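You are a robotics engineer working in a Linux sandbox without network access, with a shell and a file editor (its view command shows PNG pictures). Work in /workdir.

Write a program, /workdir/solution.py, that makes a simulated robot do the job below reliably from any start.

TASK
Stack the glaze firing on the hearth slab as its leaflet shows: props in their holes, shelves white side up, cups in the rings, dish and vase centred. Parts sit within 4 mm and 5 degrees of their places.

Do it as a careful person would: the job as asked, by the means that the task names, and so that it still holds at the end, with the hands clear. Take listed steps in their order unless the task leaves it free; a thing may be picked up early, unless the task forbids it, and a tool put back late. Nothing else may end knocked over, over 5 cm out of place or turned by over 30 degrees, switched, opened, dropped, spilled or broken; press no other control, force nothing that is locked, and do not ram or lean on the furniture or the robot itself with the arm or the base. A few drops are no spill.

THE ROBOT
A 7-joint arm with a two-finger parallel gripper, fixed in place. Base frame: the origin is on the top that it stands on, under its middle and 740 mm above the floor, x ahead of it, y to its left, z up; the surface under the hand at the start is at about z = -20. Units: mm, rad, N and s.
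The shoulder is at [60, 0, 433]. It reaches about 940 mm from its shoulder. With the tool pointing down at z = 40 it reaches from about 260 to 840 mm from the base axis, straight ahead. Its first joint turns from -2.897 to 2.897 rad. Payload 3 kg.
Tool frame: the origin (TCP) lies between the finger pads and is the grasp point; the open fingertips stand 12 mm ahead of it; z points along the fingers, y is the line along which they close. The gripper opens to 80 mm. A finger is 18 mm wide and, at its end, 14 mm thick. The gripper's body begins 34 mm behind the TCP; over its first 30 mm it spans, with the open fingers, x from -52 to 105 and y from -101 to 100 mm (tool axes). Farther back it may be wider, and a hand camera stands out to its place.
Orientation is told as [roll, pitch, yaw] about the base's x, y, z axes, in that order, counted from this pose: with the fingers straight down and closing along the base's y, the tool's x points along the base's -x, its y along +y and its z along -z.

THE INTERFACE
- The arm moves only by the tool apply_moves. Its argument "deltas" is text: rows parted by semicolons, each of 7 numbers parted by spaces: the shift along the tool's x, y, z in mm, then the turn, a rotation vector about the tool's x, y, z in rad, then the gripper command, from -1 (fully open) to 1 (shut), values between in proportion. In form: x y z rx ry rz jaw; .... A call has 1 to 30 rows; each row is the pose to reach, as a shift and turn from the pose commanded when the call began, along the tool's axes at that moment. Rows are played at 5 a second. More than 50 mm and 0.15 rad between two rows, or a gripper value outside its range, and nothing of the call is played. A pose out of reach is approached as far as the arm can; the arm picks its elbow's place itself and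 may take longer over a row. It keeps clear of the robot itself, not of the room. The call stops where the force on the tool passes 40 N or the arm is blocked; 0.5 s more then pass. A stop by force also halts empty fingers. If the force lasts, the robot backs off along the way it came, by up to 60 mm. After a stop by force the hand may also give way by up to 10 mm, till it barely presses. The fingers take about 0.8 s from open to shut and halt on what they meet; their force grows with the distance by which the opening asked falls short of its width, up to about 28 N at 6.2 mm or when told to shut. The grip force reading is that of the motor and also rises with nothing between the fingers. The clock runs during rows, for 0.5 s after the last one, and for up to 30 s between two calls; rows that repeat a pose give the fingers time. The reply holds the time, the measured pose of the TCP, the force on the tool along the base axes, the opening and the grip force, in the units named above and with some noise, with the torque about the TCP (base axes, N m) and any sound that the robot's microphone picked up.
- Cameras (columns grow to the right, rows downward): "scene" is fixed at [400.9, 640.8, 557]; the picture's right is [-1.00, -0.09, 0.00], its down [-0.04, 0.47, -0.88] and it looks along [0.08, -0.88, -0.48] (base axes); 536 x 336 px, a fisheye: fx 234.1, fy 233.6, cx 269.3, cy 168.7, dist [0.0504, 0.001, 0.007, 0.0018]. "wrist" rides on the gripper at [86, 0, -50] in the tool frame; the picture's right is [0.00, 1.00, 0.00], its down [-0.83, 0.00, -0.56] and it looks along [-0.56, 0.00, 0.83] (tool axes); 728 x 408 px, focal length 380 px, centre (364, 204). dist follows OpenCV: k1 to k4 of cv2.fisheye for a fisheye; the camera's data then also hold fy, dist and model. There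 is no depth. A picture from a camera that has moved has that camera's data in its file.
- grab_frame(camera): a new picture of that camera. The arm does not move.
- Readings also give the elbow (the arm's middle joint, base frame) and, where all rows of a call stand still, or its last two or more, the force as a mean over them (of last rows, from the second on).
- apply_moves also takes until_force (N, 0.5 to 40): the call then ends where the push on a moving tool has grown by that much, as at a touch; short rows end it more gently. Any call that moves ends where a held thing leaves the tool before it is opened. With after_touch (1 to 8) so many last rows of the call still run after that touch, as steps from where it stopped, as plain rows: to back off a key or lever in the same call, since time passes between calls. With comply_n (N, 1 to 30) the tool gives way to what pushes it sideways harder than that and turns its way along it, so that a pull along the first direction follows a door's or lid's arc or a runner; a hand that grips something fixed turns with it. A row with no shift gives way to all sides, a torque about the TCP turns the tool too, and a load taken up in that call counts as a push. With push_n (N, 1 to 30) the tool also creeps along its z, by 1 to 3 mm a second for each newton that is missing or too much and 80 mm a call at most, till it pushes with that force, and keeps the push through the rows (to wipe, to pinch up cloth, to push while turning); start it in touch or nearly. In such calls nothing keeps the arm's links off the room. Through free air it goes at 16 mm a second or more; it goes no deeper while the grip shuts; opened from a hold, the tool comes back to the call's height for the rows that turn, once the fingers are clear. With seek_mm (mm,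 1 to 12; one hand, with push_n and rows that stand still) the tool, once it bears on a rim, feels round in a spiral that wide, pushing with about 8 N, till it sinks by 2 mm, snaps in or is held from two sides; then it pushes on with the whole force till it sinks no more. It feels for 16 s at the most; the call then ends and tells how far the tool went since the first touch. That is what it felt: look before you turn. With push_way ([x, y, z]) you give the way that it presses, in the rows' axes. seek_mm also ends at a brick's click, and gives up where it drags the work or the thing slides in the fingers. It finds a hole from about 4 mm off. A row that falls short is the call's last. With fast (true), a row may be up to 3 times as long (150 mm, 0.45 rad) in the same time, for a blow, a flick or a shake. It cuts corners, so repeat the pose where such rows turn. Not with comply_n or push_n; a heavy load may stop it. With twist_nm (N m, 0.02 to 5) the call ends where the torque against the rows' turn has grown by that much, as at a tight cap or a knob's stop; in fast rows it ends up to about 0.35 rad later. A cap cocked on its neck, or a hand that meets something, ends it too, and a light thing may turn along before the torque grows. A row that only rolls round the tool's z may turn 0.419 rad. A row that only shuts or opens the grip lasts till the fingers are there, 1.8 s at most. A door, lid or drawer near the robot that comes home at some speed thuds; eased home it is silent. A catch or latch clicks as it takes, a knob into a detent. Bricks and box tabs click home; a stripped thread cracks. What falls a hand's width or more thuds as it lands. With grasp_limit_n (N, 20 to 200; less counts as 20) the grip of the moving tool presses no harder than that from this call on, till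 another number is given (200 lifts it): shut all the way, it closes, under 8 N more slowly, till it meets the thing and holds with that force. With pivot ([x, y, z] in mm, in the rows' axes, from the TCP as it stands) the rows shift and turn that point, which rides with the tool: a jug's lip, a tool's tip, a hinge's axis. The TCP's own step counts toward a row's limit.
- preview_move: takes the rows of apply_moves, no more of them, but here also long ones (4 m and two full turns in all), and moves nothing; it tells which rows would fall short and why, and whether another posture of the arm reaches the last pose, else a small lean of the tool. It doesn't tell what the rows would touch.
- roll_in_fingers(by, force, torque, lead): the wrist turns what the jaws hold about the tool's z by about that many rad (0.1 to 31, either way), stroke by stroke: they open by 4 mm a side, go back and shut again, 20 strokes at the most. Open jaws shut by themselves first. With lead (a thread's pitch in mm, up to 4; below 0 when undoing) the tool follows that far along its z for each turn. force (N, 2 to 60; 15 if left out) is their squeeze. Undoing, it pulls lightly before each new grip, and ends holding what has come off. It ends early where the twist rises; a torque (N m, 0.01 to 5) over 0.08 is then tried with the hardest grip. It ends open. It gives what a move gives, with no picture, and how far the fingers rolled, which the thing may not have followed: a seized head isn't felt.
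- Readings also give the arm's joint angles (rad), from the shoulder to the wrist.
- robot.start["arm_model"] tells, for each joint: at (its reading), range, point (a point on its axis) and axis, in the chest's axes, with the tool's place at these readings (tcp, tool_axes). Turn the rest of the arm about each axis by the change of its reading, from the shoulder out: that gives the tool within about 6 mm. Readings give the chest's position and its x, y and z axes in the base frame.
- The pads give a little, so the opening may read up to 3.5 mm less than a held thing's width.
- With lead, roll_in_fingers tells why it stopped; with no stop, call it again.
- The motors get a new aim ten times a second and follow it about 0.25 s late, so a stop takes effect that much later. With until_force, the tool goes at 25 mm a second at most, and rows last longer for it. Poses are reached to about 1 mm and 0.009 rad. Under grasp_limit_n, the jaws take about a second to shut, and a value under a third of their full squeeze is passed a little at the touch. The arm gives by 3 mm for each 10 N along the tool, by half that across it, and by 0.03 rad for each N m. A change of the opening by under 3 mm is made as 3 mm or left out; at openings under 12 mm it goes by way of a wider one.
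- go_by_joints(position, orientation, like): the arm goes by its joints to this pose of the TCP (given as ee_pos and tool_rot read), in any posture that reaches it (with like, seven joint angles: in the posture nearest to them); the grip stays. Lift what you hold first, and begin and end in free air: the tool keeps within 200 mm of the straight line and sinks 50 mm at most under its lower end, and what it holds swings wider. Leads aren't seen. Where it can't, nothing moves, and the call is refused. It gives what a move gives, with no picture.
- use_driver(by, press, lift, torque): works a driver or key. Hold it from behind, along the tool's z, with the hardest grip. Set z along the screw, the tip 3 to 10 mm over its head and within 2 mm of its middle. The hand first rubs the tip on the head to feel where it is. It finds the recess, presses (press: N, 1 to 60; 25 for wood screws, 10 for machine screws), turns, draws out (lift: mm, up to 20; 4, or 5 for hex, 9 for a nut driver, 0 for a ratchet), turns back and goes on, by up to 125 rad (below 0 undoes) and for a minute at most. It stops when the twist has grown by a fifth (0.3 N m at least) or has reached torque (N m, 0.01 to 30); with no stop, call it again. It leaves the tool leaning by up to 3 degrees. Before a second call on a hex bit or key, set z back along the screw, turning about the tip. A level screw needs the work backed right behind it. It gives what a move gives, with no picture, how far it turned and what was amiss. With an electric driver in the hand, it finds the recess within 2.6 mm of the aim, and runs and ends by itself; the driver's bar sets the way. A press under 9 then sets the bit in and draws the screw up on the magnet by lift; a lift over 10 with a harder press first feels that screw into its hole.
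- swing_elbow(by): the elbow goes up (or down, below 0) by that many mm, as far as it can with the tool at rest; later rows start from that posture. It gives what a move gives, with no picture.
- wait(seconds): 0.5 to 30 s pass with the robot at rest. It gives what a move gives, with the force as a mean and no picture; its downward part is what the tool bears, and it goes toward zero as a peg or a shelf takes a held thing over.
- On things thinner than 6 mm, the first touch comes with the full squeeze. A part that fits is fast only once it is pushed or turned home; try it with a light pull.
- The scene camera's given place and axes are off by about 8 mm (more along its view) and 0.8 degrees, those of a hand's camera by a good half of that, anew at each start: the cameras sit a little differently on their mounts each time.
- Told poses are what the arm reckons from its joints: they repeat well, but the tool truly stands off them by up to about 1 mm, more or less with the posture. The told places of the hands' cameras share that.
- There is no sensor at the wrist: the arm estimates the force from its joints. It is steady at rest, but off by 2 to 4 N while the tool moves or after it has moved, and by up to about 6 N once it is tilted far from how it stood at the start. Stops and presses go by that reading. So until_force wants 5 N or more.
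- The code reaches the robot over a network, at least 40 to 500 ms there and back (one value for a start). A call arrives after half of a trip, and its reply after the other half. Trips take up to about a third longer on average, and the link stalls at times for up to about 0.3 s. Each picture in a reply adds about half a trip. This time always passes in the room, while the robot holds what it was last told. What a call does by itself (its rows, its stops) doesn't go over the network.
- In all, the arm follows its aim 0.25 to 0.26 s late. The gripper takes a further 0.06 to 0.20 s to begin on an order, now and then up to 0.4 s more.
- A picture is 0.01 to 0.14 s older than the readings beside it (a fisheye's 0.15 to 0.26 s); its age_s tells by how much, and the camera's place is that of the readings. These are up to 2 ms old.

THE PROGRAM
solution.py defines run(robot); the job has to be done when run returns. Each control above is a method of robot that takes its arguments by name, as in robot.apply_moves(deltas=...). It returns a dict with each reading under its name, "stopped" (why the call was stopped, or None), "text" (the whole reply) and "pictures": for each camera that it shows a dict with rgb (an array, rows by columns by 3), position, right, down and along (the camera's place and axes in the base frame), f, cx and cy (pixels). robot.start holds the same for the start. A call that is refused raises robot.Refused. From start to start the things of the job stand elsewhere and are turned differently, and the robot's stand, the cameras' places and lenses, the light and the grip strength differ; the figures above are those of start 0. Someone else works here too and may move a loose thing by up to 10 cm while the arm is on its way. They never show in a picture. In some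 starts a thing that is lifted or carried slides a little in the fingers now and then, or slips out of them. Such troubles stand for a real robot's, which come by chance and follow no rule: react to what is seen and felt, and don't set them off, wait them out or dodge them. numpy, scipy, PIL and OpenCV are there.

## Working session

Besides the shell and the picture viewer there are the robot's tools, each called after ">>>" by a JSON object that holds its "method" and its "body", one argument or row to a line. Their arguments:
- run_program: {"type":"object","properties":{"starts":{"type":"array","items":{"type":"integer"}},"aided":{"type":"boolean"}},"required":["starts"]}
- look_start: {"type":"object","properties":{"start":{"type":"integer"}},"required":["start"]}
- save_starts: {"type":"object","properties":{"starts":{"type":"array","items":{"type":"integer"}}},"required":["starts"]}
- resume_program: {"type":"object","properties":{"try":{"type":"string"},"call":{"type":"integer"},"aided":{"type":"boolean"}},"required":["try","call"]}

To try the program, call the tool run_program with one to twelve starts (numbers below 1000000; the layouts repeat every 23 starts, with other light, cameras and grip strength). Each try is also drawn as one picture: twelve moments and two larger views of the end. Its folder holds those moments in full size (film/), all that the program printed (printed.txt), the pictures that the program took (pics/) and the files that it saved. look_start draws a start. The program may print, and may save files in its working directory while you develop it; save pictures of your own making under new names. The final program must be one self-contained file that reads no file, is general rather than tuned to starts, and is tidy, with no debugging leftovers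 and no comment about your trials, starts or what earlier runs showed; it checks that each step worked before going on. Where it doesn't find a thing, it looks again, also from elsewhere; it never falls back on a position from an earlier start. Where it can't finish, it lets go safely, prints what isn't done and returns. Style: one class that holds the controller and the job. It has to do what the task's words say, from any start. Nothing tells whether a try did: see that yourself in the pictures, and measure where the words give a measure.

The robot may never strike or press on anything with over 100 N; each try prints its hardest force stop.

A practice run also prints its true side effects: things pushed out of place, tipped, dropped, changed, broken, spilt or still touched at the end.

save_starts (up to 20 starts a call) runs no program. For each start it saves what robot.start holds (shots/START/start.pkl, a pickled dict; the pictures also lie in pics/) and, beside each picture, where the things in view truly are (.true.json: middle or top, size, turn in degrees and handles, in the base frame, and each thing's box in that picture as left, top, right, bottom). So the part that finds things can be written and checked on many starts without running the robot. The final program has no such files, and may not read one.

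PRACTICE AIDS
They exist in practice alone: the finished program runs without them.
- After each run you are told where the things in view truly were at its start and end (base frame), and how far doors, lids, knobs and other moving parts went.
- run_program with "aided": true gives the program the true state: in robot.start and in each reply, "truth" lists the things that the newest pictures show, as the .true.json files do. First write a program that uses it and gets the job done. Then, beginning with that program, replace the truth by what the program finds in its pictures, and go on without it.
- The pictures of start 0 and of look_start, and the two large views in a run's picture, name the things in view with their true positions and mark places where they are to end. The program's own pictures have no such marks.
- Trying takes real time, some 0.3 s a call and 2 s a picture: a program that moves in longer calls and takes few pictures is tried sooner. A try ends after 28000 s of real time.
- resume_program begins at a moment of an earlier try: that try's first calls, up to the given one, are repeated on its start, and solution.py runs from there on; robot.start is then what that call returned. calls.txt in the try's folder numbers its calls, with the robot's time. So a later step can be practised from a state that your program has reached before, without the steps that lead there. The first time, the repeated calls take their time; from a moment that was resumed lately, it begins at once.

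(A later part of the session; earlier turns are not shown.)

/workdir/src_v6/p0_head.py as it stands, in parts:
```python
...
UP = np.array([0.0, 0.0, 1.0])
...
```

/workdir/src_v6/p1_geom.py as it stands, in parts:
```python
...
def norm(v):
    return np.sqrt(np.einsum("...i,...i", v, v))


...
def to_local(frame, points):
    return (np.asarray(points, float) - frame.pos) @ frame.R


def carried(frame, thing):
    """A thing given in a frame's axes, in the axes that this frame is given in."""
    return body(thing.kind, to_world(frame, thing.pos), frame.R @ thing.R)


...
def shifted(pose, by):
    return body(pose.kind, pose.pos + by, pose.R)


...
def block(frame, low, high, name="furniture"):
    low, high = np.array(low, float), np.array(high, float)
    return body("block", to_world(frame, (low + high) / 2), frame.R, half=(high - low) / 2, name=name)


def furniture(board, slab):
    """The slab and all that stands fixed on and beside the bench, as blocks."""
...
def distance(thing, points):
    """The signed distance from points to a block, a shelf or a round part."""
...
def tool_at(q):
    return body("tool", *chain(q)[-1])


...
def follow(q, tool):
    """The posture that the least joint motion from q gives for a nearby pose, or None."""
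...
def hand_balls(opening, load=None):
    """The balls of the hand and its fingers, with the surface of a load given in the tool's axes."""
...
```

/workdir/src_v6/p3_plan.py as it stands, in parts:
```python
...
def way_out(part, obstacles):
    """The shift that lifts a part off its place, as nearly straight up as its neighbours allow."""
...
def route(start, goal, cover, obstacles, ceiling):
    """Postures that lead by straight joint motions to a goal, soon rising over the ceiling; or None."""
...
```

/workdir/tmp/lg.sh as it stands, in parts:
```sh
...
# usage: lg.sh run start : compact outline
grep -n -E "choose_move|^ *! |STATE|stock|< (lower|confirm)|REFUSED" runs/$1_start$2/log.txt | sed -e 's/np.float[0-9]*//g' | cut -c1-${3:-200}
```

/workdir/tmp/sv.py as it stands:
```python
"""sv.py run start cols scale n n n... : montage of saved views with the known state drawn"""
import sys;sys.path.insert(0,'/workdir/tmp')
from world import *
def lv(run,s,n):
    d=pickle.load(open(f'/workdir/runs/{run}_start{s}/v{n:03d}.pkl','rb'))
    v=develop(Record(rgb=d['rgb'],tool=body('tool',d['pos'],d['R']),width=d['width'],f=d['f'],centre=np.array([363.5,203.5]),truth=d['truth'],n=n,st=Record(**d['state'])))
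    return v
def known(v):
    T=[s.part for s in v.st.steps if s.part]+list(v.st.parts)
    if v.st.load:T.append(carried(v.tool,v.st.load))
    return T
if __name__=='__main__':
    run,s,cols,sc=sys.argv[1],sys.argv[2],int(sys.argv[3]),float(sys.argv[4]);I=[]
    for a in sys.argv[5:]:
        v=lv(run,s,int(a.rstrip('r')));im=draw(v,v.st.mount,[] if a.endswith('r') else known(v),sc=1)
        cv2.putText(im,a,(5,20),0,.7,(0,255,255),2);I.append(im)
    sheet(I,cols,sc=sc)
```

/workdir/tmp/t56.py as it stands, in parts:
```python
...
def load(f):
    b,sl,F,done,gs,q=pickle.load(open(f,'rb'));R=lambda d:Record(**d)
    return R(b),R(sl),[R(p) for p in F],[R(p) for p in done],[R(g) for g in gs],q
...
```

>>> {"method": "run_program", "body": {
  "starts": [112,115,116,117,118,119,120,121,122,123,124,125],
  "aided": true
}}

```text
start 112: the program ran to its end; ended at 883 s after 467 calls; force stops 0; side effects: none; picture: runs/028_start112/film.png
truly, at the start (base frame, mm): tall kiln prop middle [532.0, 520.0, 31.0], turned 30.0 degrees; tall kiln prop middle [311.0, 568.0, 31.0], turned 22.0 degrees; tall kiln prop middle [286.0, 401.0, 31.0], turned 142.0 degrees; glazed sake cup middle [662.0, 491.0, 0.0], turned -55.0 degrees; glazed sake cup middle [666.0, 278.0, 12.0], turned 0.0 degrees; glazed sake cup middle [768.0, 136.0, 12.0], turned 18.0 degrees; kiln shelf middle [231.0, 563.0, 71.0], turned 141.0 degrees; short kiln prop middle [488.0, 581.0, 5.0], turned 41.0 degrees; short kiln prop middle [431.0, 545.0, 19.0], turned -167.0 degrees; short kiln prop middle [431.0, 696.0, -7.0], turned 135.0 degrees; glazed salt dish middle [617.0, 65.0, 7.0], turned 129.0 degrees; kiln shelf middle [171.0, 503.0, 71.0], turned 141.0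 degrees; glazed posy vase middle [524.0, 139.0, 33.0], turned 54.0 degrees; leaflet middle [422.0, 40.0, 113.0], turned 135.0 degrees; hearth slab middle [463.0, 392.0, 5.0], turned 135.0 degrees; kiln board middle [467.0, 396.0, 1.0], turned 135.0 degrees
truly, at the end (base frame, mm): tall kiln prop middle [450.0, 458.0, 52.0], turned -4.0 degrees; tall kiln prop middle [422.0, 351.0, 52.0], turned 118.0 degrees; glazed sake cup middle [423.0, 408.0, 37.0], turned 105.0 degrees; kiln shelf middle [469.0, 396.0, 147.0], turned -105.0 degrees; short kiln prop middle [423.0, 352.0, 120.0], turned 3.0 degrees; short kiln prop middle [452.0, 458.0, 120.0], turned -171.0 degrees; short kiln prop middle [530.0, 380.0, 120.0], turned 22.0 degrees; kiln shelf middle [468.0, 395.0, 92.0], turned -105.0 degrees; glazed posy vase middle [468.0, 396.0, 193.0], turned 89.0 degrees; hearth slab middle [463.0, 392.0, 5.0], turned 135.0 degrees; kiln board middle [467.0, 396.0, 1.0], turned 135.0 degrees
The firing is stacked.
t 882.9 calls 467 cpu 264

start 115: the program ran to its end; ended at 899 s after 459 calls; force stops 0; side effects: none; picture: runs/028_start115/film.png
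truly, at the start (base frame, mm): tall kiln prop middle [678.0, 402.0, -7.0], turned -39.0 degrees; tall kiln prop middle [556.0, 420.0, 31.0], turned 7.0 degrees; tall kiln prop middle [344.0, 621.0, 31.0], turned 10.0 degrees; glazed sake cup middle [521.0, 57.0, 12.0], turned 126.0 degrees; glazed sake cup middle [607.0, 9.0, 12.0], turned -141.0 degrees; glazed sake cup middle [682.0, 168.0, 12.0], turned -147.0 degrees; kiln shelf middle [302.0, 422.0, 71.0], turned 141.0 degrees; short kiln prop middle [607.0, 386.0, 19.0], turned -50.0 degrees; short kiln prop middle [460.0, 619.0, -7.0], turned -47.0 degrees; short kiln prop middle [341.0, 469.0, 19.0], turned -134.0 degrees; glazed salt dish middle [779.0, 206.0, 7.0], turned 41.0 degrees; kiln shelf middle [242.0, 362.0, 71.0], turned 141.0 degrees; glazed posy vase middle [769.0, 10.0, 33.0], turned -84.0 degrees; hearth slab middle [534.0, 251.0, 5.0], turned 135.0 degrees; kiln board middle [537.0, 254.0, 1.0], turned 135.0 degrees; leaflet middle [181.0, 209.0, 113.0], turned 135.0 degrees
truly, at the end (base frame, mm): tall kiln prop middle [493.0, 209.0, 52.0], turned 171.0 degrees; tall kiln prop middle [521.0, 316.0, 52.0], turned -25.0 degrees; glazed sake cup middle [493.0, 266.0, 37.0], turned -33.0 degrees; kiln shelf middle [538.0, 255.0, 147.0], turned 135.0 degrees; short kiln prop middle [599.0, 238.0, 120.0], turned -45.0 degrees; short kiln prop middle [493.0, 209.0, 120.0], turned -99.0 degrees; short kiln prop middle [521.0, 316.0, 120.0], turned -159.0 degrees; kiln shelf middle [538.0, 254.0, 92.0], turned -105.0 degrees; glazed posy vase middle [537.0, 255.0, 193.0], turned -59.0 degrees; hearth slab middle [534.0, 251.0, 5.0], turned 135.0 degrees; kiln board middle [537.0, 254.0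, 1.0], turned 135.0 degrees
The firing is stacked.
t 898.4 calls 459 cpu 499

start 116: the program ran to its end; ended at 988 s after 490 calls; force stops 0; side effects: none; picture: runs/028_start116/film.png
truly, at the start (base frame, mm): tall kiln prop middle [585.0, 456.0, 31.0], turned 10.0 degrees; tall kiln prop middle [524.0, 500.0, 31.0], turned -94.0 degrees; tall kiln prop middle [271.0, 693.0, -7.0], turned 45.0 degrees; glazed sake cup middle [846.0, 73.0, 12.0], turned -66.0 degrees; glazed sake cup middle [764.0, 106.0, 12.0], turned -155.0 degrees; glazed sake cup middle [810.0, -26.0, 0.0], turned 45.0 degrees; kiln shelf middle [302.0, 493.0, 71.0], turned 141.0 degrees; short kiln prop middle [627.0, 413.0, 19.0], turned 148.0 degrees; short kiln prop middle [340.0, 728.0, -5.0], turned 44.0 degrees; short kiln prop middle [454.0, 698.0, -7.0], turned 135.0 degrees; glazed salt dish middle [817.0, 204.0, 7.0], turned -108.0 degrees; kiln shelf middle [242.0, 432.0, 71.0], turned 141.0 degrees; glazed posy vase middle [615.0, 80.0, 33.0], turned 95.0 degrees; hearth slab middle [534.0, 322.0, 5.0], turned 135.0 degrees; kiln board middle [537.0, 325.0, 1.0], turned 135.0 degrees; leaflet middle [181.0, 280.0, 113.0], turned 135.0 degrees
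truly, at the end (base frame, mm): tall kiln prop middle [521.0, 386.0, 52.0], turned -99.0 degrees; tall kiln prop middle [492.0, 280.0, 52.0], turned -171.0 degrees; glazed sake cup middle [492.0, 337.0, 37.0], turned -30.0 degrees; kiln shelf middle [537.0, 326.0, 147.0], turned 135.0 degrees; short kiln prop middle [492.0, 280.0, 120.0], turned 114.0 degrees; short kiln prop middle [521.0, 387.0, 120.0], turned 26.0 degrees; short kiln prop middle [600.0, 309.0, 120.0], turned 24.0 degrees; kiln shelf middle [537.0, 324.0, 92.0], turned -105.0 degrees; glazed posy vase middle [537.0, 325.0, 193.0], turned 129.0 degrees; hearth slab middle [534.0, 322.0, 5.0], turned 135.0 degrees; kiln board middle [537.0, 325.0, 1.0], turned 135.0 degrees
The firing is stacked.
t 987.9 calls 490 cpu 480

start 117: the program ran to its end; ended at 723 s after 461 calls; force stops 0; side effects: none; picture: runs/028_start117/film.png
truly, at the start (base frame, mm): tall kiln prop middle [627.0, 516.0, -5.0], turned -46.0 degrees; tall kiln prop middle [434.0, 425.0, 26.0], turned 29.0 degrees; tall kiln prop middle [581.0, 407.0, 31.0], turned 39.0 degrees; glazed sake cup middle [750.0, 201.0, 12.0], turned 52.0 degrees; glazed sake cup middle [813.0, 123.0, 12.0], turned 102.0 degrees; glazed sake cup middle [864.0, 175.0, 12.0], turned 20.0 degrees; kiln shelf middle [372.0, 422.0, 71.0], turned 141.0 degrees; short kiln prop middle [492.0, 660.0, -7.0], turned -45.0 degrees; short kiln prop middle [506.0, 342.0, 19.0], turned 158.0 degrees; short kiln prop middle [408.0, 469.0, 19.0], turned -176.0 degrees; glazed salt dish middle [655.0, 29.0, 7.0], turned -117.0 degrees; kiln shelf middle [312.0, 362.0, 71.0], turned 141.0 degrees; glazed posy vase middle [834.0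, 4.0, 33.0], turned -109.0 degrees; leaflet middle [252.0, 209.0, 113.0], turned 135.0 degrees; shipping label middle [151.0, 601.0, 55.0], turned 135.0 degrees; cream twine cone middle [2.0, 444.0, 48.0], turned 135.0 degrees
truly, at the end (base frame, mm): tall kiln prop middle [564.0, 209.0, 52.0], turned -174.0 degrees; tall kiln prop middle [592.0, 316.0, 52.0], turned 33.0 degrees; glazed sake cup middle [565.0, 266.0, 37.0], turned -143.0 degrees; kiln shelf middle [608.0, 254.0, 147.0], turned 135.0 degrees; short kiln prop middle [563.0, 209.0, 120.0], turned -76.0 degrees; short kiln prop middle [670.0, 237.0, 120.0], turned 144.0 degrees; short kiln prop middle [592.0, 316.0, 120.0], turned 159.0 degrees; kiln shelf middle [608.0, 254.0, 92.0], turned -105.0 degrees; glazed posy vase middle [608.0, 254.0, 193.0], turned -84.0 degrees; hearth slab middle [605.0, 251.0, 5.0], turned 135.0 degrees; kiln board middle [608.0, 254.0, 1.0], turned 135.0 degrees
The firing is stacked.
t 722.5 calls 460 cpu 447

start 118: the program ran to its end; ended at 1472 s after 754 calls; force stops 0; side effects: none; picture: runs/028_start118/film.png
truly, at the start (base frame, mm): tall kiln prop middle [353.0, 525.0, 31.0], turned -151.0 degrees; tall kiln prop middle [478.0, 462.0, 31.0], turned 27.0 degrees; tall kiln prop middle [598.0, 468.0, 31.0], turned 74.0 degrees; glazed sake cup middle [656.0, 108.0, 12.0], turned 71.0 degrees; glazed sake cup middle [452.0, 194.0, 12.0], turned -45.0 degrees; glazed sake cup middle [714.0, 282.0, 12.0], turned 142.0 degrees; kiln shelf middle [302.0, 493.0, 71.0], turned 141.0 degrees; short kiln prop middle [280.0, 621.0, 19.0], turned -151.0 degrees; short kiln prop middle [546.0, 577.0, -5.0], turned -39.0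 degrees; short kiln prop middle [342.0, 746.0, -7.0], turned 45.0 degrees; glazed salt dish middle [767.0, 181.0, 7.0], turned -46.0 degrees; kiln shelf middle [242.0, 432.0, 71.0], turned 141.0 degrees; glazed posy vase middle [711.0, 18.0, 33.0], turned -47.0 degrees; leaflet middle [181.0, 280.0, 113.0], turned 135.0 degrees; cream twine cone middle [-69.0, 515.0, 48.0], turned 135.0 degrees
truly, at the end (base frame, mm): tall kiln prop middle [521.0, 387.0, 52.0], turned -176.0 degrees; glazed sake cup middle [493.0, 337.0, 37.0], turned -10.0 degrees; kiln shelf middle [302.0, 492.0, 71.0], turned 141.0 degrees; short kiln prop middle [598.0, 309.0, 120.0], turned 164.0 degrees; short kiln prop middle [493.0, 279.0, 120.0], turned -101.0 degrees; short kiln prop middle [300.0, 866.0, -6.0], turned 31.0 degrees; glazed salt dish middle [767.0, 181.0, 7.0], turned -46.0 degrees; kiln shelf middle [537.0, 325.0, 92.0], turned -105.0 degrees; glazed posy vase middle [711.0, 18.0, 33.0], turned -47.0 degrees; pastel box middle [274.0, 801.0, -9.0], turned -137.0 degrees; sealing wax box middle [214.0, 861.0, -10.0], turned -132.0 degrees; fern stamp middle [196.0, 723.0, -8.0], turned 131.0 degrees; relief ink tin middle [136.0, 783.0, -2.0], turned 135.0 degrees; brown carton left bottom flap middle [88.0, 941.0, -12.0], turned to 0.0 degrees (shut 90.0, open 0.0); label feeder middle [54.0, 645.0, 18.0], turned 135.0 degrees; brown carton left wall middle [30.0, 882.0, -12.0], turned to 2.0 degrees (shut 90.0, open 0.0)
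truly, parts that move: eyelet press lever turns from 0 (shut) to 75 (open) degrees: -0 at the start, -0 to -0 on the way, -0 at the end; brown carton left bottom flap turns from 90 (shut) to 0 (open) degrees: 0 at the start, 0 to 0 on the way, 0 at the end; brown carton left wall turns from 90 (shut) to 0 (open) degrees: 2 at the start, 2 to 2 on the way, 2 at the end
Looking again: the short prop slipped out of the fingers.
Looking again: there is no way to bring a short prop to its place.
Looking again: there is no way to bring a short prop to its place.
Looking again: there is no way to bring a short prop to its place.
Looking again: there is no way to bring a short prop to its place.
Looking again: there is no way to bring a short prop to its place.
Looking again: there is no way to bring a short prop to its place.
Looking again: there is no way to bring a short prop to its place.
Looking again: there is no way to bring a short prop to its place.
Looking again: there is no way to bring a short prop to its place.
Looking again: there is no way to bring a short prop to its place.
Looking again: there is no way to bring a short prop to its place.
Looking again: there is no way to bring a short prop to its place.
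Looking again: there is no way to bring a short prop to its place.
Looking again: there is no way to bring a short prop to its place.
Stopped: too many tries went wrong. Not in place: short prop, dish, shelf, vase.
t 1472.0 calls 754 cpu 348

start 119: the program ran to its end; ended at 1026 s after 559 calls; force stops 0; side effects: none; picture: runs/028_start119/film.png
truly, at the start (base frame, mm): tall kiln prop middle [586.0, 552.0, -7.0], turned 73.0 degrees; tall kiln prop middle [418.0, 392.0, 31.0], turned -118.0 degrees; tall kiln prop middle [333.0, 541.0, 31.0], turned -169.0 degrees; glazed sake cup middle [718.0, 175.0, 12.0], turned -140.0 degrees; glazed sake cup middle [808.0, 233.0, 12.0], turned -51.0 degrees; glazed sake cup middle [622.0, 114.0, 12.0], turned -47.0 degrees; kiln shelf middle [302.0, 493.0, 71.0], turned 141.0 degrees; short kiln prop middle [669.0, 404.0, 19.0], turned 0.0 degrees; short kiln prop middle [562.0, 479.0, 19.0], turned 72.0 degrees; short kiln prop middle [458.0, 435.0, 19.0], turned 108.0 degrees; glazed salt dish middle [822.0, 47.0, 7.0], turned -78.0 degrees; kiln shelf middle [242.0, 432.0, 71.0], turned 141.0 degrees; glazed posy vase middle [735.0, 275.0, 33.0], turned 53.0 degrees; leaflet middle [504.0, -27.0, 113.0], turned 135.0 degrees; hearth slab middle [534.0, 322.0, 5.0], turned 135.0 degrees; kiln board middle [537.0, 325.0, 1.0], turned 135.0 degrees
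truly, at the end (base frame, mm): tall kiln prop middle [521.0, 388.0, 52.0], turned 166.0 degrees; glazed sake cup middle [493.0, 337.0, 37.0], turned 18.0 degrees; kiln shelf middle [537.0, 326.0, 147.0], turned 135.0 degrees; short kiln prop middle [599.0, 309.0, 120.0], turned -5.0 degrees; short kiln prop middle [521.0, 387.0, 120.0], turned 67.0 degrees; short kiln prop middle [492.0, 280.0, 120.0], turned 94.0 degrees; kiln shelf middle [537.0, 325.0, 92.0], turned -105.0 degrees; glazed posy vase middle [537.0, 325.0, 193.0], turned 69.0 degrees; hearth slab middle [534.0, 322.0, 5.0], turned 135.0 degrees; kiln board middle [537.0, 325.0, 1.0], turned 135.0 degrees
truly, parts that move: eyelet press lever turns from 0 (shut) to 75 (open) degrees: -0 at the start, -0 to -0 on the way, -0 at the end
The firing is stacked.
t 1025.8 calls 559 cpu 495

start 120: the program ran to its end; ended at 796 s after 467 calls; force stops 0; side effects: none; picture: runs/028_start120/film.png
truly, at the start (base frame, mm): tall kiln prop middle [407.0, 752.0, -7.0], turned 134.0 degrees; tall kiln prop middle [527.0, 549.0, 31.0], turned 112.0 degrees; tall kiln prop middle [325.0, 449.0, 31.0], turned -119.0 degrees; glazed sake cup middle [583.0, 277.0, 12.0], turned -109.0 degrees; glazed sake cup middle [471.0, 198.0, 12.0], turned -43.0 degrees; glazed sake cup middle [825.0, 255.0, 12.0], turned 149.0 degrees; kiln shelf middle [231.0, 563.0, 71.0], turned 141.0 degrees; short kiln prop middle [466.0, 565.0, 5.0], turned 44.0 degrees; short kiln prop middle [617.0, 524.0, -7.0], turned -48.0 degrees; short kiln prop middle [214.0, 662.0, 19.0], turned 173.0 degrees; glazed salt dish middle [633.0, 97.0, 7.0], turned 130.0 degrees; kiln shelf middle [171.0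, 503.0, 71.0], turned 141.0 degrees; glazed posy vase middle [667.0, 182.0, 33.0], turned -48.0 degrees; shipping label middle [10.0, 742.0, 55.0], turned 135.0 degrees; label feeder middle [-17.0, 716.0, 18.0], turned 135.0 degrees; leaflet middle [111.0, 351.0, 113.0], turned 135.0 degrees
truly, at the end (base frame, mm): tall kiln prop middle [421.0, 351.0, 52.0], turned 106.0 degrees; tall kiln prop middle [449.0, 458.0, 52.0], turned -125.0 degrees; glazed sake cup middle [423.0, 408.0, 37.0], turned -81.0 degrees; kiln shelf middle [468.0, 395.0, 147.0], turned -105.0 degrees; short kiln prop middle [422.0, 351.0, 120.0], turned -22.0 degrees; short kiln prop middle [529.0, 379.0, 120.0], turned -58.0 degrees; short kiln prop middle [450.0, 458.0, 120.0], turned 148.0 degrees; kiln shelf middle [467.0, 396.0, 92.0], turned -105.0 degrees; glazed posy vase middle [467.0, 395.0, 193.0], turned -23.0 degrees; hearth slab middle [463.0, 392.0, 5.0], turned 135.0 degrees; kiln board middle [467.0, 396.0, 1.0], turned 135.0 degrees
Looking again: the cup slipped out of the fingers.
The firing is stacked.
t 795.5 calls 467 cpu 201

start 121: the program ran to its end; ended at 841 s after 465 calls; force stops 0; side effects: none; picture: runs/028_start121/film.png
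truly, at the start (base frame, mm): tall kiln prop middle [429.0, 624.0, 31.0], turned -8.0 degrees; tall kiln prop middle [88.0, 797.0, -7.0], turned 42.0 degrees; tall kiln prop middle [217.0, 661.0, 31.0], turned 116.0 degrees; glazed sake cup middle [654.0, 400.0, 12.0], turned -80.0 degrees; glazed sake cup middle [631.0, 229.0, 12.0], turned -50.0 degrees; glazed sake cup middle [503.0, 156.0, 12.0], turned 102.0 degrees; kiln shelf middle [160.0, 634.0, 71.0], turned 141.0 degrees; short kiln prop middle [606.0, 538.0, -7.0], turned -45.0 degrees; short kiln prop middle [299.0, 640.0, 21.0], turned -175.0 degrees; short kiln prop middle [334.0, 591.0, 19.0], turned -171.0 degrees; glazed salt dish middle [546.0, 283.0, 7.0], turned 59.0 degrees; glazed posy vase middle [677.0, 280.0, 33.0], turned -152.0 degrees; hearth slab middle [392.0, 463.0, 5.0], turned 135.0 degrees; leaflet middle [40.0, 422.0, 113.0], turned 135.0 degrees; kiln board middle [396.0, 467.0, 1.0], turned 135.0 degrees; leaflet middle [351.0, 111.0, 113.0], turned 135.0 degrees
truly, at the end (base frame, mm): kiln shelf middle [397.0, 467.0, 147.0], turned -105.0 degrees; short kiln prop middle [351.0, 422.0, 120.0], turned 161.0 degrees; short kiln prop middle [379.0, 529.0, 120.0], turned 169.0 degrees; short kiln prop middle [458.0, 450.0, 120.0], turned 165.0 degrees; kiln shelf middle [396.0, 466.0, 92.0], turned -105.0 degrees; glazed posy vase middle [397.0, 466.0, 193.0], turned -117.0 degrees; hearth slab middle [392.0, 463.0, 5.0], turned 135.0 degrees; kiln board middle [396.0, 466.0, 1.0], turned 135.0 degrees
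The firing is stacked.
t 840.6 calls 465 cpu 751

start 122: the program ran to its end; ended at 877 s after 472 calls; force stops 0; side effects: none; picture: runs/028_start122/film.png
truly, at the start (base frame, mm): tall kiln prop middle [645.0, 399.0, 31.0], turned -125.0 degrees; tall kiln prop middle [618.0, 468.0, 31.0], turned 9.0 degrees; tall kiln prop middle [546.0, 613.0, -7.0], turned -43.0 degrees; glazed sake cup middle [861.0, 205.0, 12.0], turned -41.0 degrees; glazed sake cup middle [767.0, 97.0, 12.0], turned -41.0 degrees; glazed sake cup middle [709.0, 369.0, 12.0], turned 117.0 degrees; kiln shelf middle [337.0, 457.0, 71.0], turned 141.0 degrees; short kiln prop middle [745.0, 324.0, 19.0], turned -14.0 degrees; short kiln prop middle [358.0, 698.0, -7.0], turned -131.0 degrees; short kiln prop middle [373.0, 494.0, 18.0], turned 128.0 degrees; glazed salt dish middle [603.0, 78.0, 7.0], turned 26.0 degrees; kiln shelf middle [277.0, 397.0, 71.0], turned 141.0 degrees; glazed posy vase middle [843.0, 10.0, 33.0], turned 171.0 degrees; leaflet middle [217.0, 245.0, 113.0], turned 135.0 degrees; hearth slab middle [569.0, 286.0, 5.0], turned 135.0 degrees; kiln board middle [573.0, 290.0, 1.0], turned 135.0 degrees
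truly, at the end (base frame, mm): tall kiln prop middle [556.0, 351.0, 52.0], turned 5.0 degrees; glazed sake cup middle [528.0, 302.0, 37.0], turned 141.0 degrees; kiln shelf middle [572.0, 291.0, 147.0], turned 134.0 degrees; short kiln prop middle [557.0, 352.0, 120.0], turned -16.0 degrees; short kiln prop middle [635.0, 274.0, 120.0], turned -19.0 degrees; short kiln prop middle [528.0, 246.0, 120.0], turned 25.0 degrees; kiln shelf middle [573.0, 290.0, 92.0], turned -105.0 degrees; glazed posy vase middle [573.0, 290.0, 193.0], turned -164.0 degrees; hearth slab middle [569.0, 286.0, 5.0], turned 135.0 degrees; kiln board middle [573.0, 290.0, 1.0], turned 135.0 degrees
Looking again: the cup is not between the fingers.
Looking again: the short prop slipped out of the fingers.
The firing is stacked.
t 876.7 calls 472 cpu 194

start 123: the program ran to its end; ended at 881 s after 479 calls; force stops 0; side effects: none; picture: runs/028_start123/film.png
truly, at the start (base frame, mm): tall kiln prop middle [513.0, 646.0, -7.0], turned 136.0 degrees; tall kiln prop middle [510.0, 561.0, 31.0], turned 109.0 degrees; tall kiln prop middle [352.0, 478.0, 31.0], turned -16.0 degrees; glazed sake cup middle [647.0, 163.0, 12.0], turned -114.0 degrees; glazed sake cup middle [776.0, 172.0, 12.0], turned 132.0 degrees; glazed sake cup middle [670.0, 360.0, 12.0], turned 61.0 degrees; kiln shelf middle [231.0, 563.0, 71.0], turned 141.0 degrees; short kiln prop middle [290.0, 585.0, 19.0], turned 127.0 degrees; short kiln prop middle [546.0, 527.0, 19.0], turned 56.0 degrees; short kiln prop middle [223.0, 771.0, -6.0], turned 44.0 degrees; glazed salt dish middle [654.0, 454.0, 2.0], turned 30.0 degrees; kiln shelf middle [171.0, 503.0, 71.0], turned 141.0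 degrees; glazed posy vase middle [705.0, 112.0, 33.0], turned -68.0 degrees; leaflet middle [111.0, 351.0, 113.0], turned 135.0 degrees; shipping label middle [10.0, 742.0, 55.0], turned 135.0 degrees; label feeder middle [-17.0, 716.0, 18.0], turned 135.0 degrees
truly, at the end (base frame, mm): tall kiln prop middle [451.0, 458.0, 52.0], turned -4.0 degrees; kiln shelf middle [467.0, 395.0, 147.0], turned -105.0 degrees; short kiln prop middle [451.0, 458.0, 120.0], turned 111.0 degrees; short kiln prop middle [530.0, 380.0, 120.0], turned 43.0 degrees; short kiln prop middle [422.0, 351.0, 120.0], turned 119.0 degrees; kiln shelf middle [467.0, 395.0, 92.0], turned -105.0 degrees; glazed posy vase middle [468.0, 396.0, 193.0], turned -32.0 degrees; hearth slab middle [463.0, 392.0, 5.0], turned 135.0 degrees; kiln board middle [467.0, 396.0, 1.0], turned 135.0 degrees
Looking again: the cup is not between the fingers.
The firing is stacked.
t 880.2 calls 479 cpu 482

start 124: the program ran to its end; ended at 772 s after 415 calls; force stops 0; side effects: none; picture: runs/028_start124/film.png
truly, at the start (base frame, mm): tall kiln prop middle [394.0, 479.0, 31.0], turned -120.0 degrees; tall kiln prop middle [385.0, 555.0, 33.0], turned 135.0 degrees; tall kiln prop middle [512.0, 501.0, 31.0], turned 28.0 degrees; glazed sake cup middle [599.0, 474.0, 12.0], turned 113.0 degrees; glazed sake cup middle [766.0, 255.0, 12.0], turned 88.0 degrees; glazed sake cup middle [657.0, 10.0, 12.0], turned 17.0 degrees; kiln shelf middle [302.0, 493.0, 71.0], turned 141.0 degrees; short kiln prop middle [683.0, 393.0, 19.0], turned 90.0 degrees; short kiln prop middle [353.0, 525.0, 19.0], turned 147.0 degrees; short kiln prop middle [361.0, 702.0, 19.0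], turned -143.0 degrees; glazed salt dish middle [735.0, 136.0, 7.0], turned -64.0 degrees; kiln shelf middle [242.0, 432.0, 71.0], turned 141.0 degrees; glazed posy vase middle [911.0, 164.0, 33.0], turned -125.0 degrees; hearth slab middle [534.0, 322.0, 5.0], turned 135.0 degrees; kiln board middle [537.0, 325.0, 1.0], turned 135.0 degrees; leaflet middle [181.0, 280.0, 113.0], turned 135.0 degrees
truly, at the end (base frame, mm): tall kiln prop middle [521.0, 387.0, 52.0], turned 110.0 degrees; tall kiln prop middle [493.0, 280.0, 52.0], turned 13.0 degrees; glazed sake cup middle [493.0, 337.0, 37.0], turned -137.0 degrees; kiln shelf middle [537.0, 326.0, 147.0], turned 135.0 degrees; short kiln prop middle [492.0, 279.0, 120.0], turned 85.0 degrees; short kiln prop middle [600.0, 308.0, 120.0], turned 112.0 degrees; short kiln prop middle [520.0, 387.0, 120.0], turned -168.0 degrees; kiln shelf middle [537.0, 325.0, 92.0], turned -105.0 degrees; glazed posy vase middle [538.0, 325.0, 193.0], turned -3.0 degrees; hearth slab middle [534.0, 322.0, 5.0], turned 135.0 degrees; kiln board middle [537.0, 325.0, 1.0], turned 135.0 degrees
The firing is stacked.
t 771.5 calls 415 cpu 182

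start 125: the program ran to its end; ended at 783 s after 491 calls; force stops 0; side effects: none; picture: runs/028_start125/film.png
truly, at the start (base frame, mm): tall kiln prop middle [553.0, 379.0, 19.0], turned 110.0 degrees; tall kiln prop middle [626.0, 449.0, 31.0], turned 167.0 degrees; tall kiln prop middle [515.0, 656.0, -7.0], turned -43.0 degrees; glazed sake cup middle [742.0, -3.0, 12.0], turned 57.0 degrees; glazed sake cup middle [787.0, 53.0, 12.0], turned -101.0 degrees; glazed sake cup middle [903.0, 101.0, 12.0], turned -168.0 degrees; kiln shelf middle [372.0, 422.0, 71.0], turned 141.0 degrees; short kiln prop middle [694.0, 368.0, 19.0], turned -98.0 degrees; short kiln prop middle [557.0, 594.0, -7.0], turned 136.0 degrees; short kiln prop middle [408.0, 640.0, 1.0], turned 162.0 degrees; glazed salt dish middle [666.0, 25.0, 7.0], turned -63.0 degrees; kiln shelf middle [312.0, 362.0, 71.0], turned 141.0 degrees; glazed posy vase middle [856.0, -38.0, 33.0], turned 130.0 degrees; shipping label middle [151.0, 601.0, 55.0], turned 135.0 degrees; label feeder middle [124.0, 574.0, 18.0], turned 135.0 degrees; cream twine cone middle [1.0, 444.0, 48.0], turned 135.0 degrees
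truly, at the end (base frame, mm): tall kiln prop middle [563.0, 210.0, 52.0], turned 163.0 degrees; glazed sake cup middle [620.0, 211.0, 37.0], turned -9.0 degrees; kiln shelf middle [608.0, 255.0, 147.0], turned 135.0 degrees; short kiln prop middle [562.0, 210.0, 120.0], turned 103.0 degrees; short kiln prop middle [671.0, 238.0, 120.0], turned -173.0 degrees; kiln shelf middle [608.0, 255.0, 92.0], turned -105.0 degrees; glazed posy vase middle [608.0, 255.0, 193.0], turned 165.0 degrees; hearth slab middle [605.0, 251.0, 5.0], turned 135.0 degrees; kiln board middle [608.0, 255.0, 1.0], turned 135.0 degrees
The firing is stacked.
t 782.7 calls 490 cpu 205
```

```bash
cd /workdir; export OMP_NUM_THREADS=1; python3 tmp/t65.py 028 | cut -c1-150; n=$(grep -n "slipped" runs/028_start118/log.txt | head -1 | cut -d: -f1); sed -n "$((n-28)),$((n+45))p" runs/028_start118/log.txt | sed -e 's/np.float[0-9]*//g' | grep -v "match" | cut -c1-190
```

```text
028_start112 ta0 0.4 ta1 0.7 ta2 0.3 cu0 0.5 cu1 0.3 cu2 0.9 S1 1.6 sh0 1.8 sh1 1.3 sh2 1.7 di 1.4 S2 2.1 va 1.1
028_start115 ta0 0.9 ta1 0.2 ta2 0.4 cu0 0.4 cu1 0.3 cu2 0.1 S1 0.8 sh0 0.9 sh1 0.2 sh2 0.4 di 1.7 S2 0.8 va 0.6
028_start116 ta0 0.5 ta1 1.0 ta2 1.3 cu0 1.3 cu1 1.1 S1 1.6 sh0 0.5 sh1 0.5 sh2 0.3 di 1.6 S2 0.9 va 0.9
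028_start117 ta0 1.1 ta1 1.1 ta2 0.4 cu0 1.3 cu1 0.4 cu2 0.8 S1 0.2 sh0 0.2 sh1 0.5 sh2 0.3 di 1.3 S2 0.3 va 0.3
028_start118 ta0 1.2 ta1 0.7 ta2 0.2 cu0 0.3 cu1 0.5 cu2 0.7 S1 0.7 sh0 1.1 sh1 1.6
028_start119 ta0 0.3 ta1 0.7 ta2 0.7 cu0 0.4 cu1 1.1 cu2 0.0 S1 0.7 sh0 0.4 sh1 0.3 sh2 0.4 di 0.7 S2 0.7 va 0.7
028_start120 ta0 0.9 ta1 1.6 ta2 0.9 cu0 1.6 cu1 1.5 cu2 0.5 S1 1.1 sh0 1.4 sh1 1.1 sh2 0.9 di 1.1 S2 1.9 va 1.0
028_start121 ta0 0.5 ta1 0.5 ta2 0.8 cu0 0.8 cu1 0.7 cu2 0.3 S1 0.5 sh0 0.9 sh1 0.4 sh2 0.7 di 1.6 S2 1.3 va 1.3
028_start122 ta0 0.5 ta1 0.4 ta2 0.8 cu0 0.5 cu1 0.6 cu2 1.6 S1 0.1 sh0 1.4 sh1 0.7 sh2 0.7 di 0.1 S2 1.4 va 0.1
028_start123 ta0 0.6 ta1 0.7 ta2 0.9 cu0 1.1 cu1 0.6 cu2 0.6 S1 1.1 sh0 0.6 sh1 1.5 sh2 0.8 di 2.0 S2 1.1 va 1.2
028_start124 ta0 0.9 ta1 0.8 ta2 0.7 cu0 0.7 cu1 1.5 cu2 1.8 S1 0.9 sh0 1.5 sh1 1.5 sh2 1.0 di 1.0 S2 0.5 va 1.0
028_start125 ta0 0.6 ta1 1.0 ta2 0.7 cu0 1.5 cu1 0.8 cu2 0.9 S1 0.4 sh0 1.0 sh1 1.1 sh2 0.6 di 0.4 S2 0.4 va 0.4
      pic v67
< confirm True
STATE 300 cpu 134
    . choose_move move short[342.1 745.6  -6.6][-0.71  0.7   0.01] -> short[521.1 386.9 119.5][0. 0. 1.] cost 6.5 lean 60 1.3s
> take move short[342.1 745.6  -6.6][-0.71  0.7   0.01] -> short[521.1 386.9 119.5][0. 0. 1.] cost 6.5 lean 60
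      #301 t561.9 moves1 [598.3 309.2 200.9] w40.5 F [-0.1  1.5 -0.5]   
      #302 t563.1 joints [592.9 350.5 188.7] w40.5 F [ 0.4 -0.2  0.2]  dq0.02 
      #303 t565.5 joints [414.  707.9 119.4] w40.5 F [ 1.1  0.3 -0.6]  dq0.02 
      #304 t566.6 joints [379.5 709.1  60.2] w40.5 F [2.5 1.5 0.5]  dq0.05 
 > sighted_shift short[342.1 745.6  -6.6][-0.71  0.7   0.01]
      #305 t567.9 wait [379.7 708.7  59.8] w40.5 F [2.4 0.8 0.2]   
      pic v68
 < sighted_shift [ 0.12 -0.08  0.  ]
      #307 t571.9 moves13 [354.6 734.1  -0.5] w40.5 F [ 3.   2.2 -0.2]   
 > sighted_shift short[342.1 745.6  -6.6][-0.71  0.7   0.01]
      #308 t573.2 wait [354.7 733.8  -1. ] w40.5 F [ 2.6  2.2 -0.4]   
      pic v69
 < sighted_shift [0.09 0.28 0.  ]
      #310 t574.9 moves1 [354.7 733.8  -1. ] w25.9 F [ 2.8  2.3 -0.5]   
      #311 t576.2 moves3 [353.4 733.6  10.3] w25.9 F [ 1.8  1.6 -0.4]   
      #312 t577.8 moves4 [354.3 732.5  53.9] w25.9 F [ 1.3  1.6 -1.6]   
> put move short[342.1 745.6  -6.6][-0.71  0.7   0.01] -> short[521.1 386.9 119.5][0. 0. 1.] cost 6.5 lean 60 True
 > lower stand tool[515.1 387.4 136.5][ 0.86 -0.08 -0.5 ] q[ 2.    1.42 -0.96  2.19  0.66 -0.13  1.09] open37 True
      #313 t580.8 joints [362.3 769.4 165.9] w0.0 F [1.1 0.7 0. ] the held thing left the tool; the commanded pose is now the measured one dq0.02 
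  ! lower Setback('the short prop slipped out of the fingers')
 ! put Setback('the short prop slipped out of the fingers')
> rise
      #314 t583.7 moves3 [362.7 769.4 220.6] w0.0 F [ 1.5  0.8 -1.1]   
> look_round [362.3 769.4   0. ] 320
      #315 t585.3 moves1 [362.5 769.3 219.7] w79.9 F [ 1.5  1.  -1.5]   
      #316 t587.8 joints [305.  756.6 226.6] w79.9 F [ 1.7  0.2 -1.3]  dq0.02 
      #317 t589.0 wait [304.9 756.6 226.6] w79.9 F [ 1.7  0.2 -1.2]   
      pic v70
      #319 t593.0 joints [365.1 684.9 225.2] w79.9 F [ 1.8  0.6 -0.3]  dq0.03 
      #320 t594.3 wait [365.1 685.  225.3] w79.9 F [ 1.8  0.6 -0.3]   
      pic v71
      #322 t597.4 joints [446.1 670.5 197.6] w79.9 F [1.8 1.2 0.1]  dq0.03 
      #323 t598.7 wait [446.2 670.3 197.4] w79.9 F [ 1.9  1.3 -0.1]   
      pic v72
< look_round [v70 v71 v72]
> search [v70 v71 v72]
   stock slab slab[537.7 325.1  17. ][0. 0. 1.] placed [('tall', '[ 0.4 -1.2  0. ]t0'), ('tall', '[0.5 0.5 0. ]t0'), ('tall', '[ 0.1 -0.1  0. ]t0'), ('cup', '[ 0.3 -0.   0.5]t0'), ('cup', '[
      shelf[302.  492.6  71.6][0.7  0.7  0.17] s0.91 True [-0.   0.6  0.6]t80
      dish[766.8 180.8   7. ][0. 0. 1.] s0.89 True [-0.2 -0.2  0. ]t0
      vase[710.8  17.3  33. ][0. 0. 1.] s0.87 True [-0.2 -0.7  0. ]t0
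      #325 t603.7 joints [761.8  72.2 269.5] w79.9 F [-0.3  1.2  0.1]  dq0.03 
      #326 t605.0 wait [762.3  74.2 268.3] w79.9 F [0.  0.6 0.1]   
      pic v73
      #328 t607.9 joints [606.4 229.4 268.7] w79.9 F [ 1.6  0.5 -1.4]  dq0.04 
      #329 t609.2 wait [606.6 229.3 268.6] w79.9 F [ 1.5  0.5 -1.4]   
      pic v74
      #331 t614.4 joints [525.9 286.6 213.2] w79.9 F [ 1.   0.8 -0.8]  dq0.03 
      #332 t618.9 joints [459.9 391.5 277.8] w79.9 F [ 0.7  0.5 -1.1]  dq0.06 
      #333 t620.1 wait [459.9 391.6 277.9] w79.9 F [ 1.   0.5 -1.1]   
      pic v75
      #335 t623.4 joints [270.2 581.5 278.2] w79.9 F [ 1.2  1.4 -1.3]  dq0.06 
      #336 t624.7 wait [270.6 581.4 278. ] w79.9 F [ 1.2  1.3 -1.4]   
      pic v76
      #338 t632.7 joints [340.9 640.2 255.1] w79.9 F [ 1.   0.2 -0.6]  dq0.03 
      #339 t634.0 wait [341.  640.2 255.2] w79.9 F [ 1.   0.2 -0.7]   
      pic v77
      #341 t640.4 joints [426.6 398.5 219.8] w79.9 F [0.3 1.1 0.1]  dq0.02 
      #342 t641.7 wait [426.6 398.5 219.7] w79.9 F [0.2 1.2 0.2]   
      pic v78
      #344 t644.4 joints [363.4 633.8 279.6] w79.9 F [ 1.6 -0.3 -0.6]  dq0.04 
      #345 t645.7 wait [363.5 633.7 279.6] w79.9 F [ 1.5 -0.4 -0.7]   
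      pic v79
      #347 t648.8 joints [511.1 486.5 279.4] w79.9 F [ 0.8  1.2 -0.3]  dq0.01 
      #348 t650.0 wait [511.  486.6 279.4] w79.9 F [ 0.9  1.3 -0.3]   
```

```bash
cd /workdir; export OMP_NUM_THREADS=1; python3 tmp/sv.py 028 118 2 0.9 68 70 77 79; grep -n -A5 "stock" runs/028_start118/log.txt | tail -14 | cut -c1-140; grep STATE runs/028_start118/log.txt | tr '\n' ' '; cat tmp/t32.py | head -30
```

```text
--
1445:   stock slab slab[537.7 325.1  17. ][0. 0. 1.] placed [('tall', '[ 0.4 -1.2  0. ]t0'), ('tall', '[0.5 0.5 0. ]t0'), ('tall', '[ 0.1 -0
1446-      shelf[302.  492.6  71.6][0.7  0.7  0.17] s0.91 True [-0.   0.6  0.6]t80
1447-      dish[766.8 180.8   7. ][0. 0. 1.] s0.89 True [-0.2 -0.2  0. ]t0
1448-      vase[710.8  17.3  33. ][0. 0. 1.] s0.87 True [-0.2 -0.7  0. ]t0
1449-      short[299.8 866.3  -6.5][-0.51  0.86 -0.  ] s0.91 True [-0.2  0.3 -0.5]t90
1450-STATE 745 cpu 341
--
1467:   stock slab slab[537.7 325.1  17. ][0. 0. 1.] placed [('tall', '[ 0.4 -1.2  0. ]t0'), ('tall', '[0.5 0.5 0. ]t0'), ('tall', '[ 0.1 -0
1468-      shelf[302.  492.6  71.6][0.7  0.7  0.17] s0.91 True [-0.   0.6  0.6]t80
1469-      dish[766.8 180.8   7. ][0. 0. 1.] s0.89 True [-0.2 -0.2  0. ]t0
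1470-      vase[710.8  17.3  33. ][0. 0. 1.] s0.87 True [-0.2 -0.7  0. ]t0
1471-      short[299.8 866.3  -6.5][-0.51  0.86 -0.  ] s0.91 True [-0.2  0.3 -0.5]t90
1472-STATE 754 cpu 345
STATE 56 cpu 62 STATE 80 cpu 68 STATE 104 cpu 78 STATE 128 cpu 81 STATE 154 cpu 84 STATE 180 cpu 97 STATE 216 cpu 108 STATE 250 cpu 116 STATE 274 cpu 124 STATE 300 cpu 134 STATE 398 cpu 184 STATE 527 cpu 248 STATE 654 cpu 310 STATE 664 cpu 313 STATE 673 cpu 317 STATE 682 cpu 321 STATE 691 cpu 324 STATE 700 cpu 327 STATE 709 cpu 329 STATE 718 cpu 332 STATE 727 cpu 335 STATE 736 cpu 338 STATE 745 cpu 341 STATE 754 cpu 345 # replay the recorded inspections through take_stock
import sys,re;sys.path.insert(0,'/workdir/tmp');sys.path.insert(0,'/workdir')
from sv import lv
import time,pickle
exec(open('/workdir/solution.py').read())
np.set_printoptions(precision=2,suppress=True,linewidth=170)
def mk(st):
    k=KilnStacker.__new__(KilnStacker);k.__dict__.update(vars(st));return k
if __name__=='__main__':
  run=sys.argv[1]
  for s in sys.argv[2:]:
    L=open(f'runs/{run}_start{s}/log.txt').read().split('\n');cnt=0;out=[]
    for i,l in enumerate(L):
        if '> inspect_stack' in l and cnt<5:
            m=next(re.search(r'< look_round \[(.*)\]',x) for x in L[i:] if '< look_round' in x);cnt+=1
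            V=[lv(run,s,int(a[1:])) for a in m.group(1).split()];k=mk(V[-1].st);n=len(k.placed());t=time.time();k.take_stock(V)
            out.append('v%d %d->%d miss%s unsure%s %.0fs'%(V[0].n,n,len(k.placed()),k.missing(),[p.kind for p in k.parts if not p.sure],time.time()-t))
        if '> confirm' in l:
            m=next(re.search(r'pic v(\d+)',x) for x in L[i:] if 'pic v' in x);v=lv(run,s,int(m.group(1)));k=mk(v.st);k.picture=lambda:v
            out.append(str(k.confirm([x for x in k.steps if x.part and not x.part.sure][-1]))[0])
    print(s,' '.join(out))
```

View /workdir/tmp/m1.png

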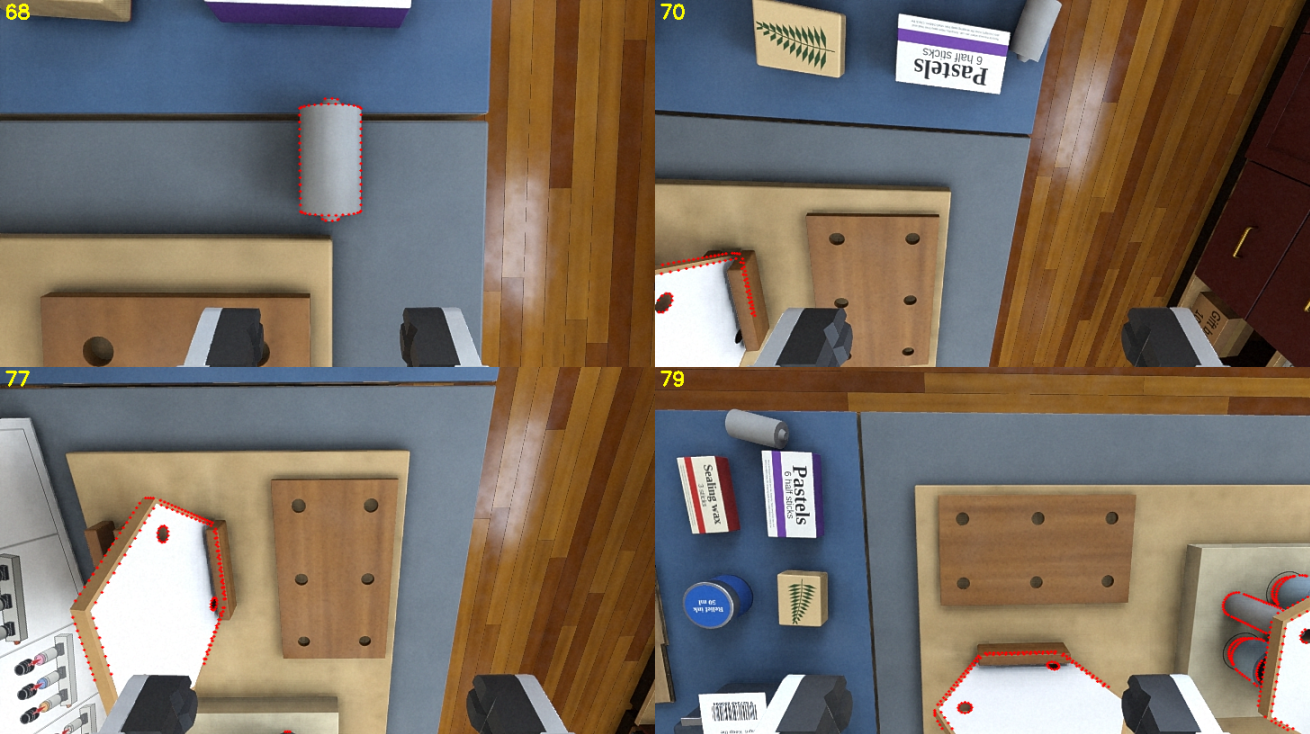

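```bash
cd /workdir; export OMP_NUM_THREADS=1; cat > tmp/t85.py <<'E'
# collect carrying legs from dev runs
import sys,re;sys.path.insert(0,'/workdir/tmp')
from world import *
out=[]
for d in sorted(glob.glob('/workdir/runs/02[378]_start*')):
    if not os.path.exists(d+'/v025.pkl'):continue
    prev=None
    for f in sorted(glob.glob(d+'/v*.pkl')):
        st=Record(**pickle.load(open(f,'rb'))['state'])
        if st.load is not None and prev is not None and prev.load is None:
            lift=way_out(carried(prev.tool,st.load),[]) if st.load.kind=='shelf' else 55*UP
            q0=follow(prev.q,shifted(tool_at(prev.q),lift))
            if q0 is not None: out.append((f.split('runs/')[1],q0,st))
        prev=st
pickle.dump(out,open('/workdir/tmp/legs.pkl','wb'));print(len(out))
E
python3 tmp/t85.py
cat > tmp/t86.py <<'E'
import sys,re;sys.path.insert(0,'/workdir/tmp')
from world import *
import inspect
L=pickle.load(open('/workdir/tmp/legs.pkl','rb'));R=[];t0=time.time()
for name,q0,st in L[int(sys.argv[1])::int(sys.argv[2])]:
    obs=furniture(st.board,st.slab)+[s.part for s in st.steps if s.part]+st.parts
    ceil=block(st.board,[-480,-260,-60],[500,180,85])
    args=(q0,st.q,hand_balls(st.width,st.load),obs,ceil)
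    t=time.time()
    way=route(*args,*([block(st.board,[-370,-130,0],[370,130,2000])] if len(inspect.signature(route).parameters)>5 else []))
    t=time.time()-t
    if way is None: print(name,'NO ROUTE');continue
    W=[q0,*way];q=np.vstack([np.linspace(a,b,20) for a,b in zip(W,W[1:])]);p=tool_at(q).pos
    out=np.maximum(distance(block(st.board,[-400,-160,-100],[400,160,2000]),p),0)
    loc=to_local(st.board,p)
    R.append((out.max()-max(out[0],out[-1]),out.max(),p[:,2].max(),len(way),norm(np.diff(p,axis=0)).sum(),t,(loc[:,1]<-252).any() or (loc[:,0]<-456).any(),norm(p[:,:2]).max()))
R=np.array(R,float);print(len(R),'%.0fs'%(time.time()-t0))
for i,n in enumerate('extra out top vias length time offtable radius'.split()):print(n,np.percentile(R[:,i],[25,50,75,90,97,100]),'mean %.2f'%R[:,i].mean())
E
python3 tmp/t86.py 0 1
```

```text
412
412 175s
extra [ 0.    0.    0.   15.88 81.54 95.9 ] mean 6.14
out [  0.     0.     0.37  48.58  81.73 104.87] mean 10.70
top [166.48 215.89 282.81 333.92 418.47 678.72] mean 231.58
vias [3. 3. 3. 3. 3. 3.] mean 2.83
length [ 280.62  405.24  532.53  670.17 1060.52 1451.55] mean 442.61
time [0.08 0.15 0.35 1.44 2.33 3.27] mean 0.42
offtable [0. 0. 0. 0. 0. 1.] mean 0.00
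radius [669.52 721.92 789.55 825.05 870.93 925.88] mean 730.36
```

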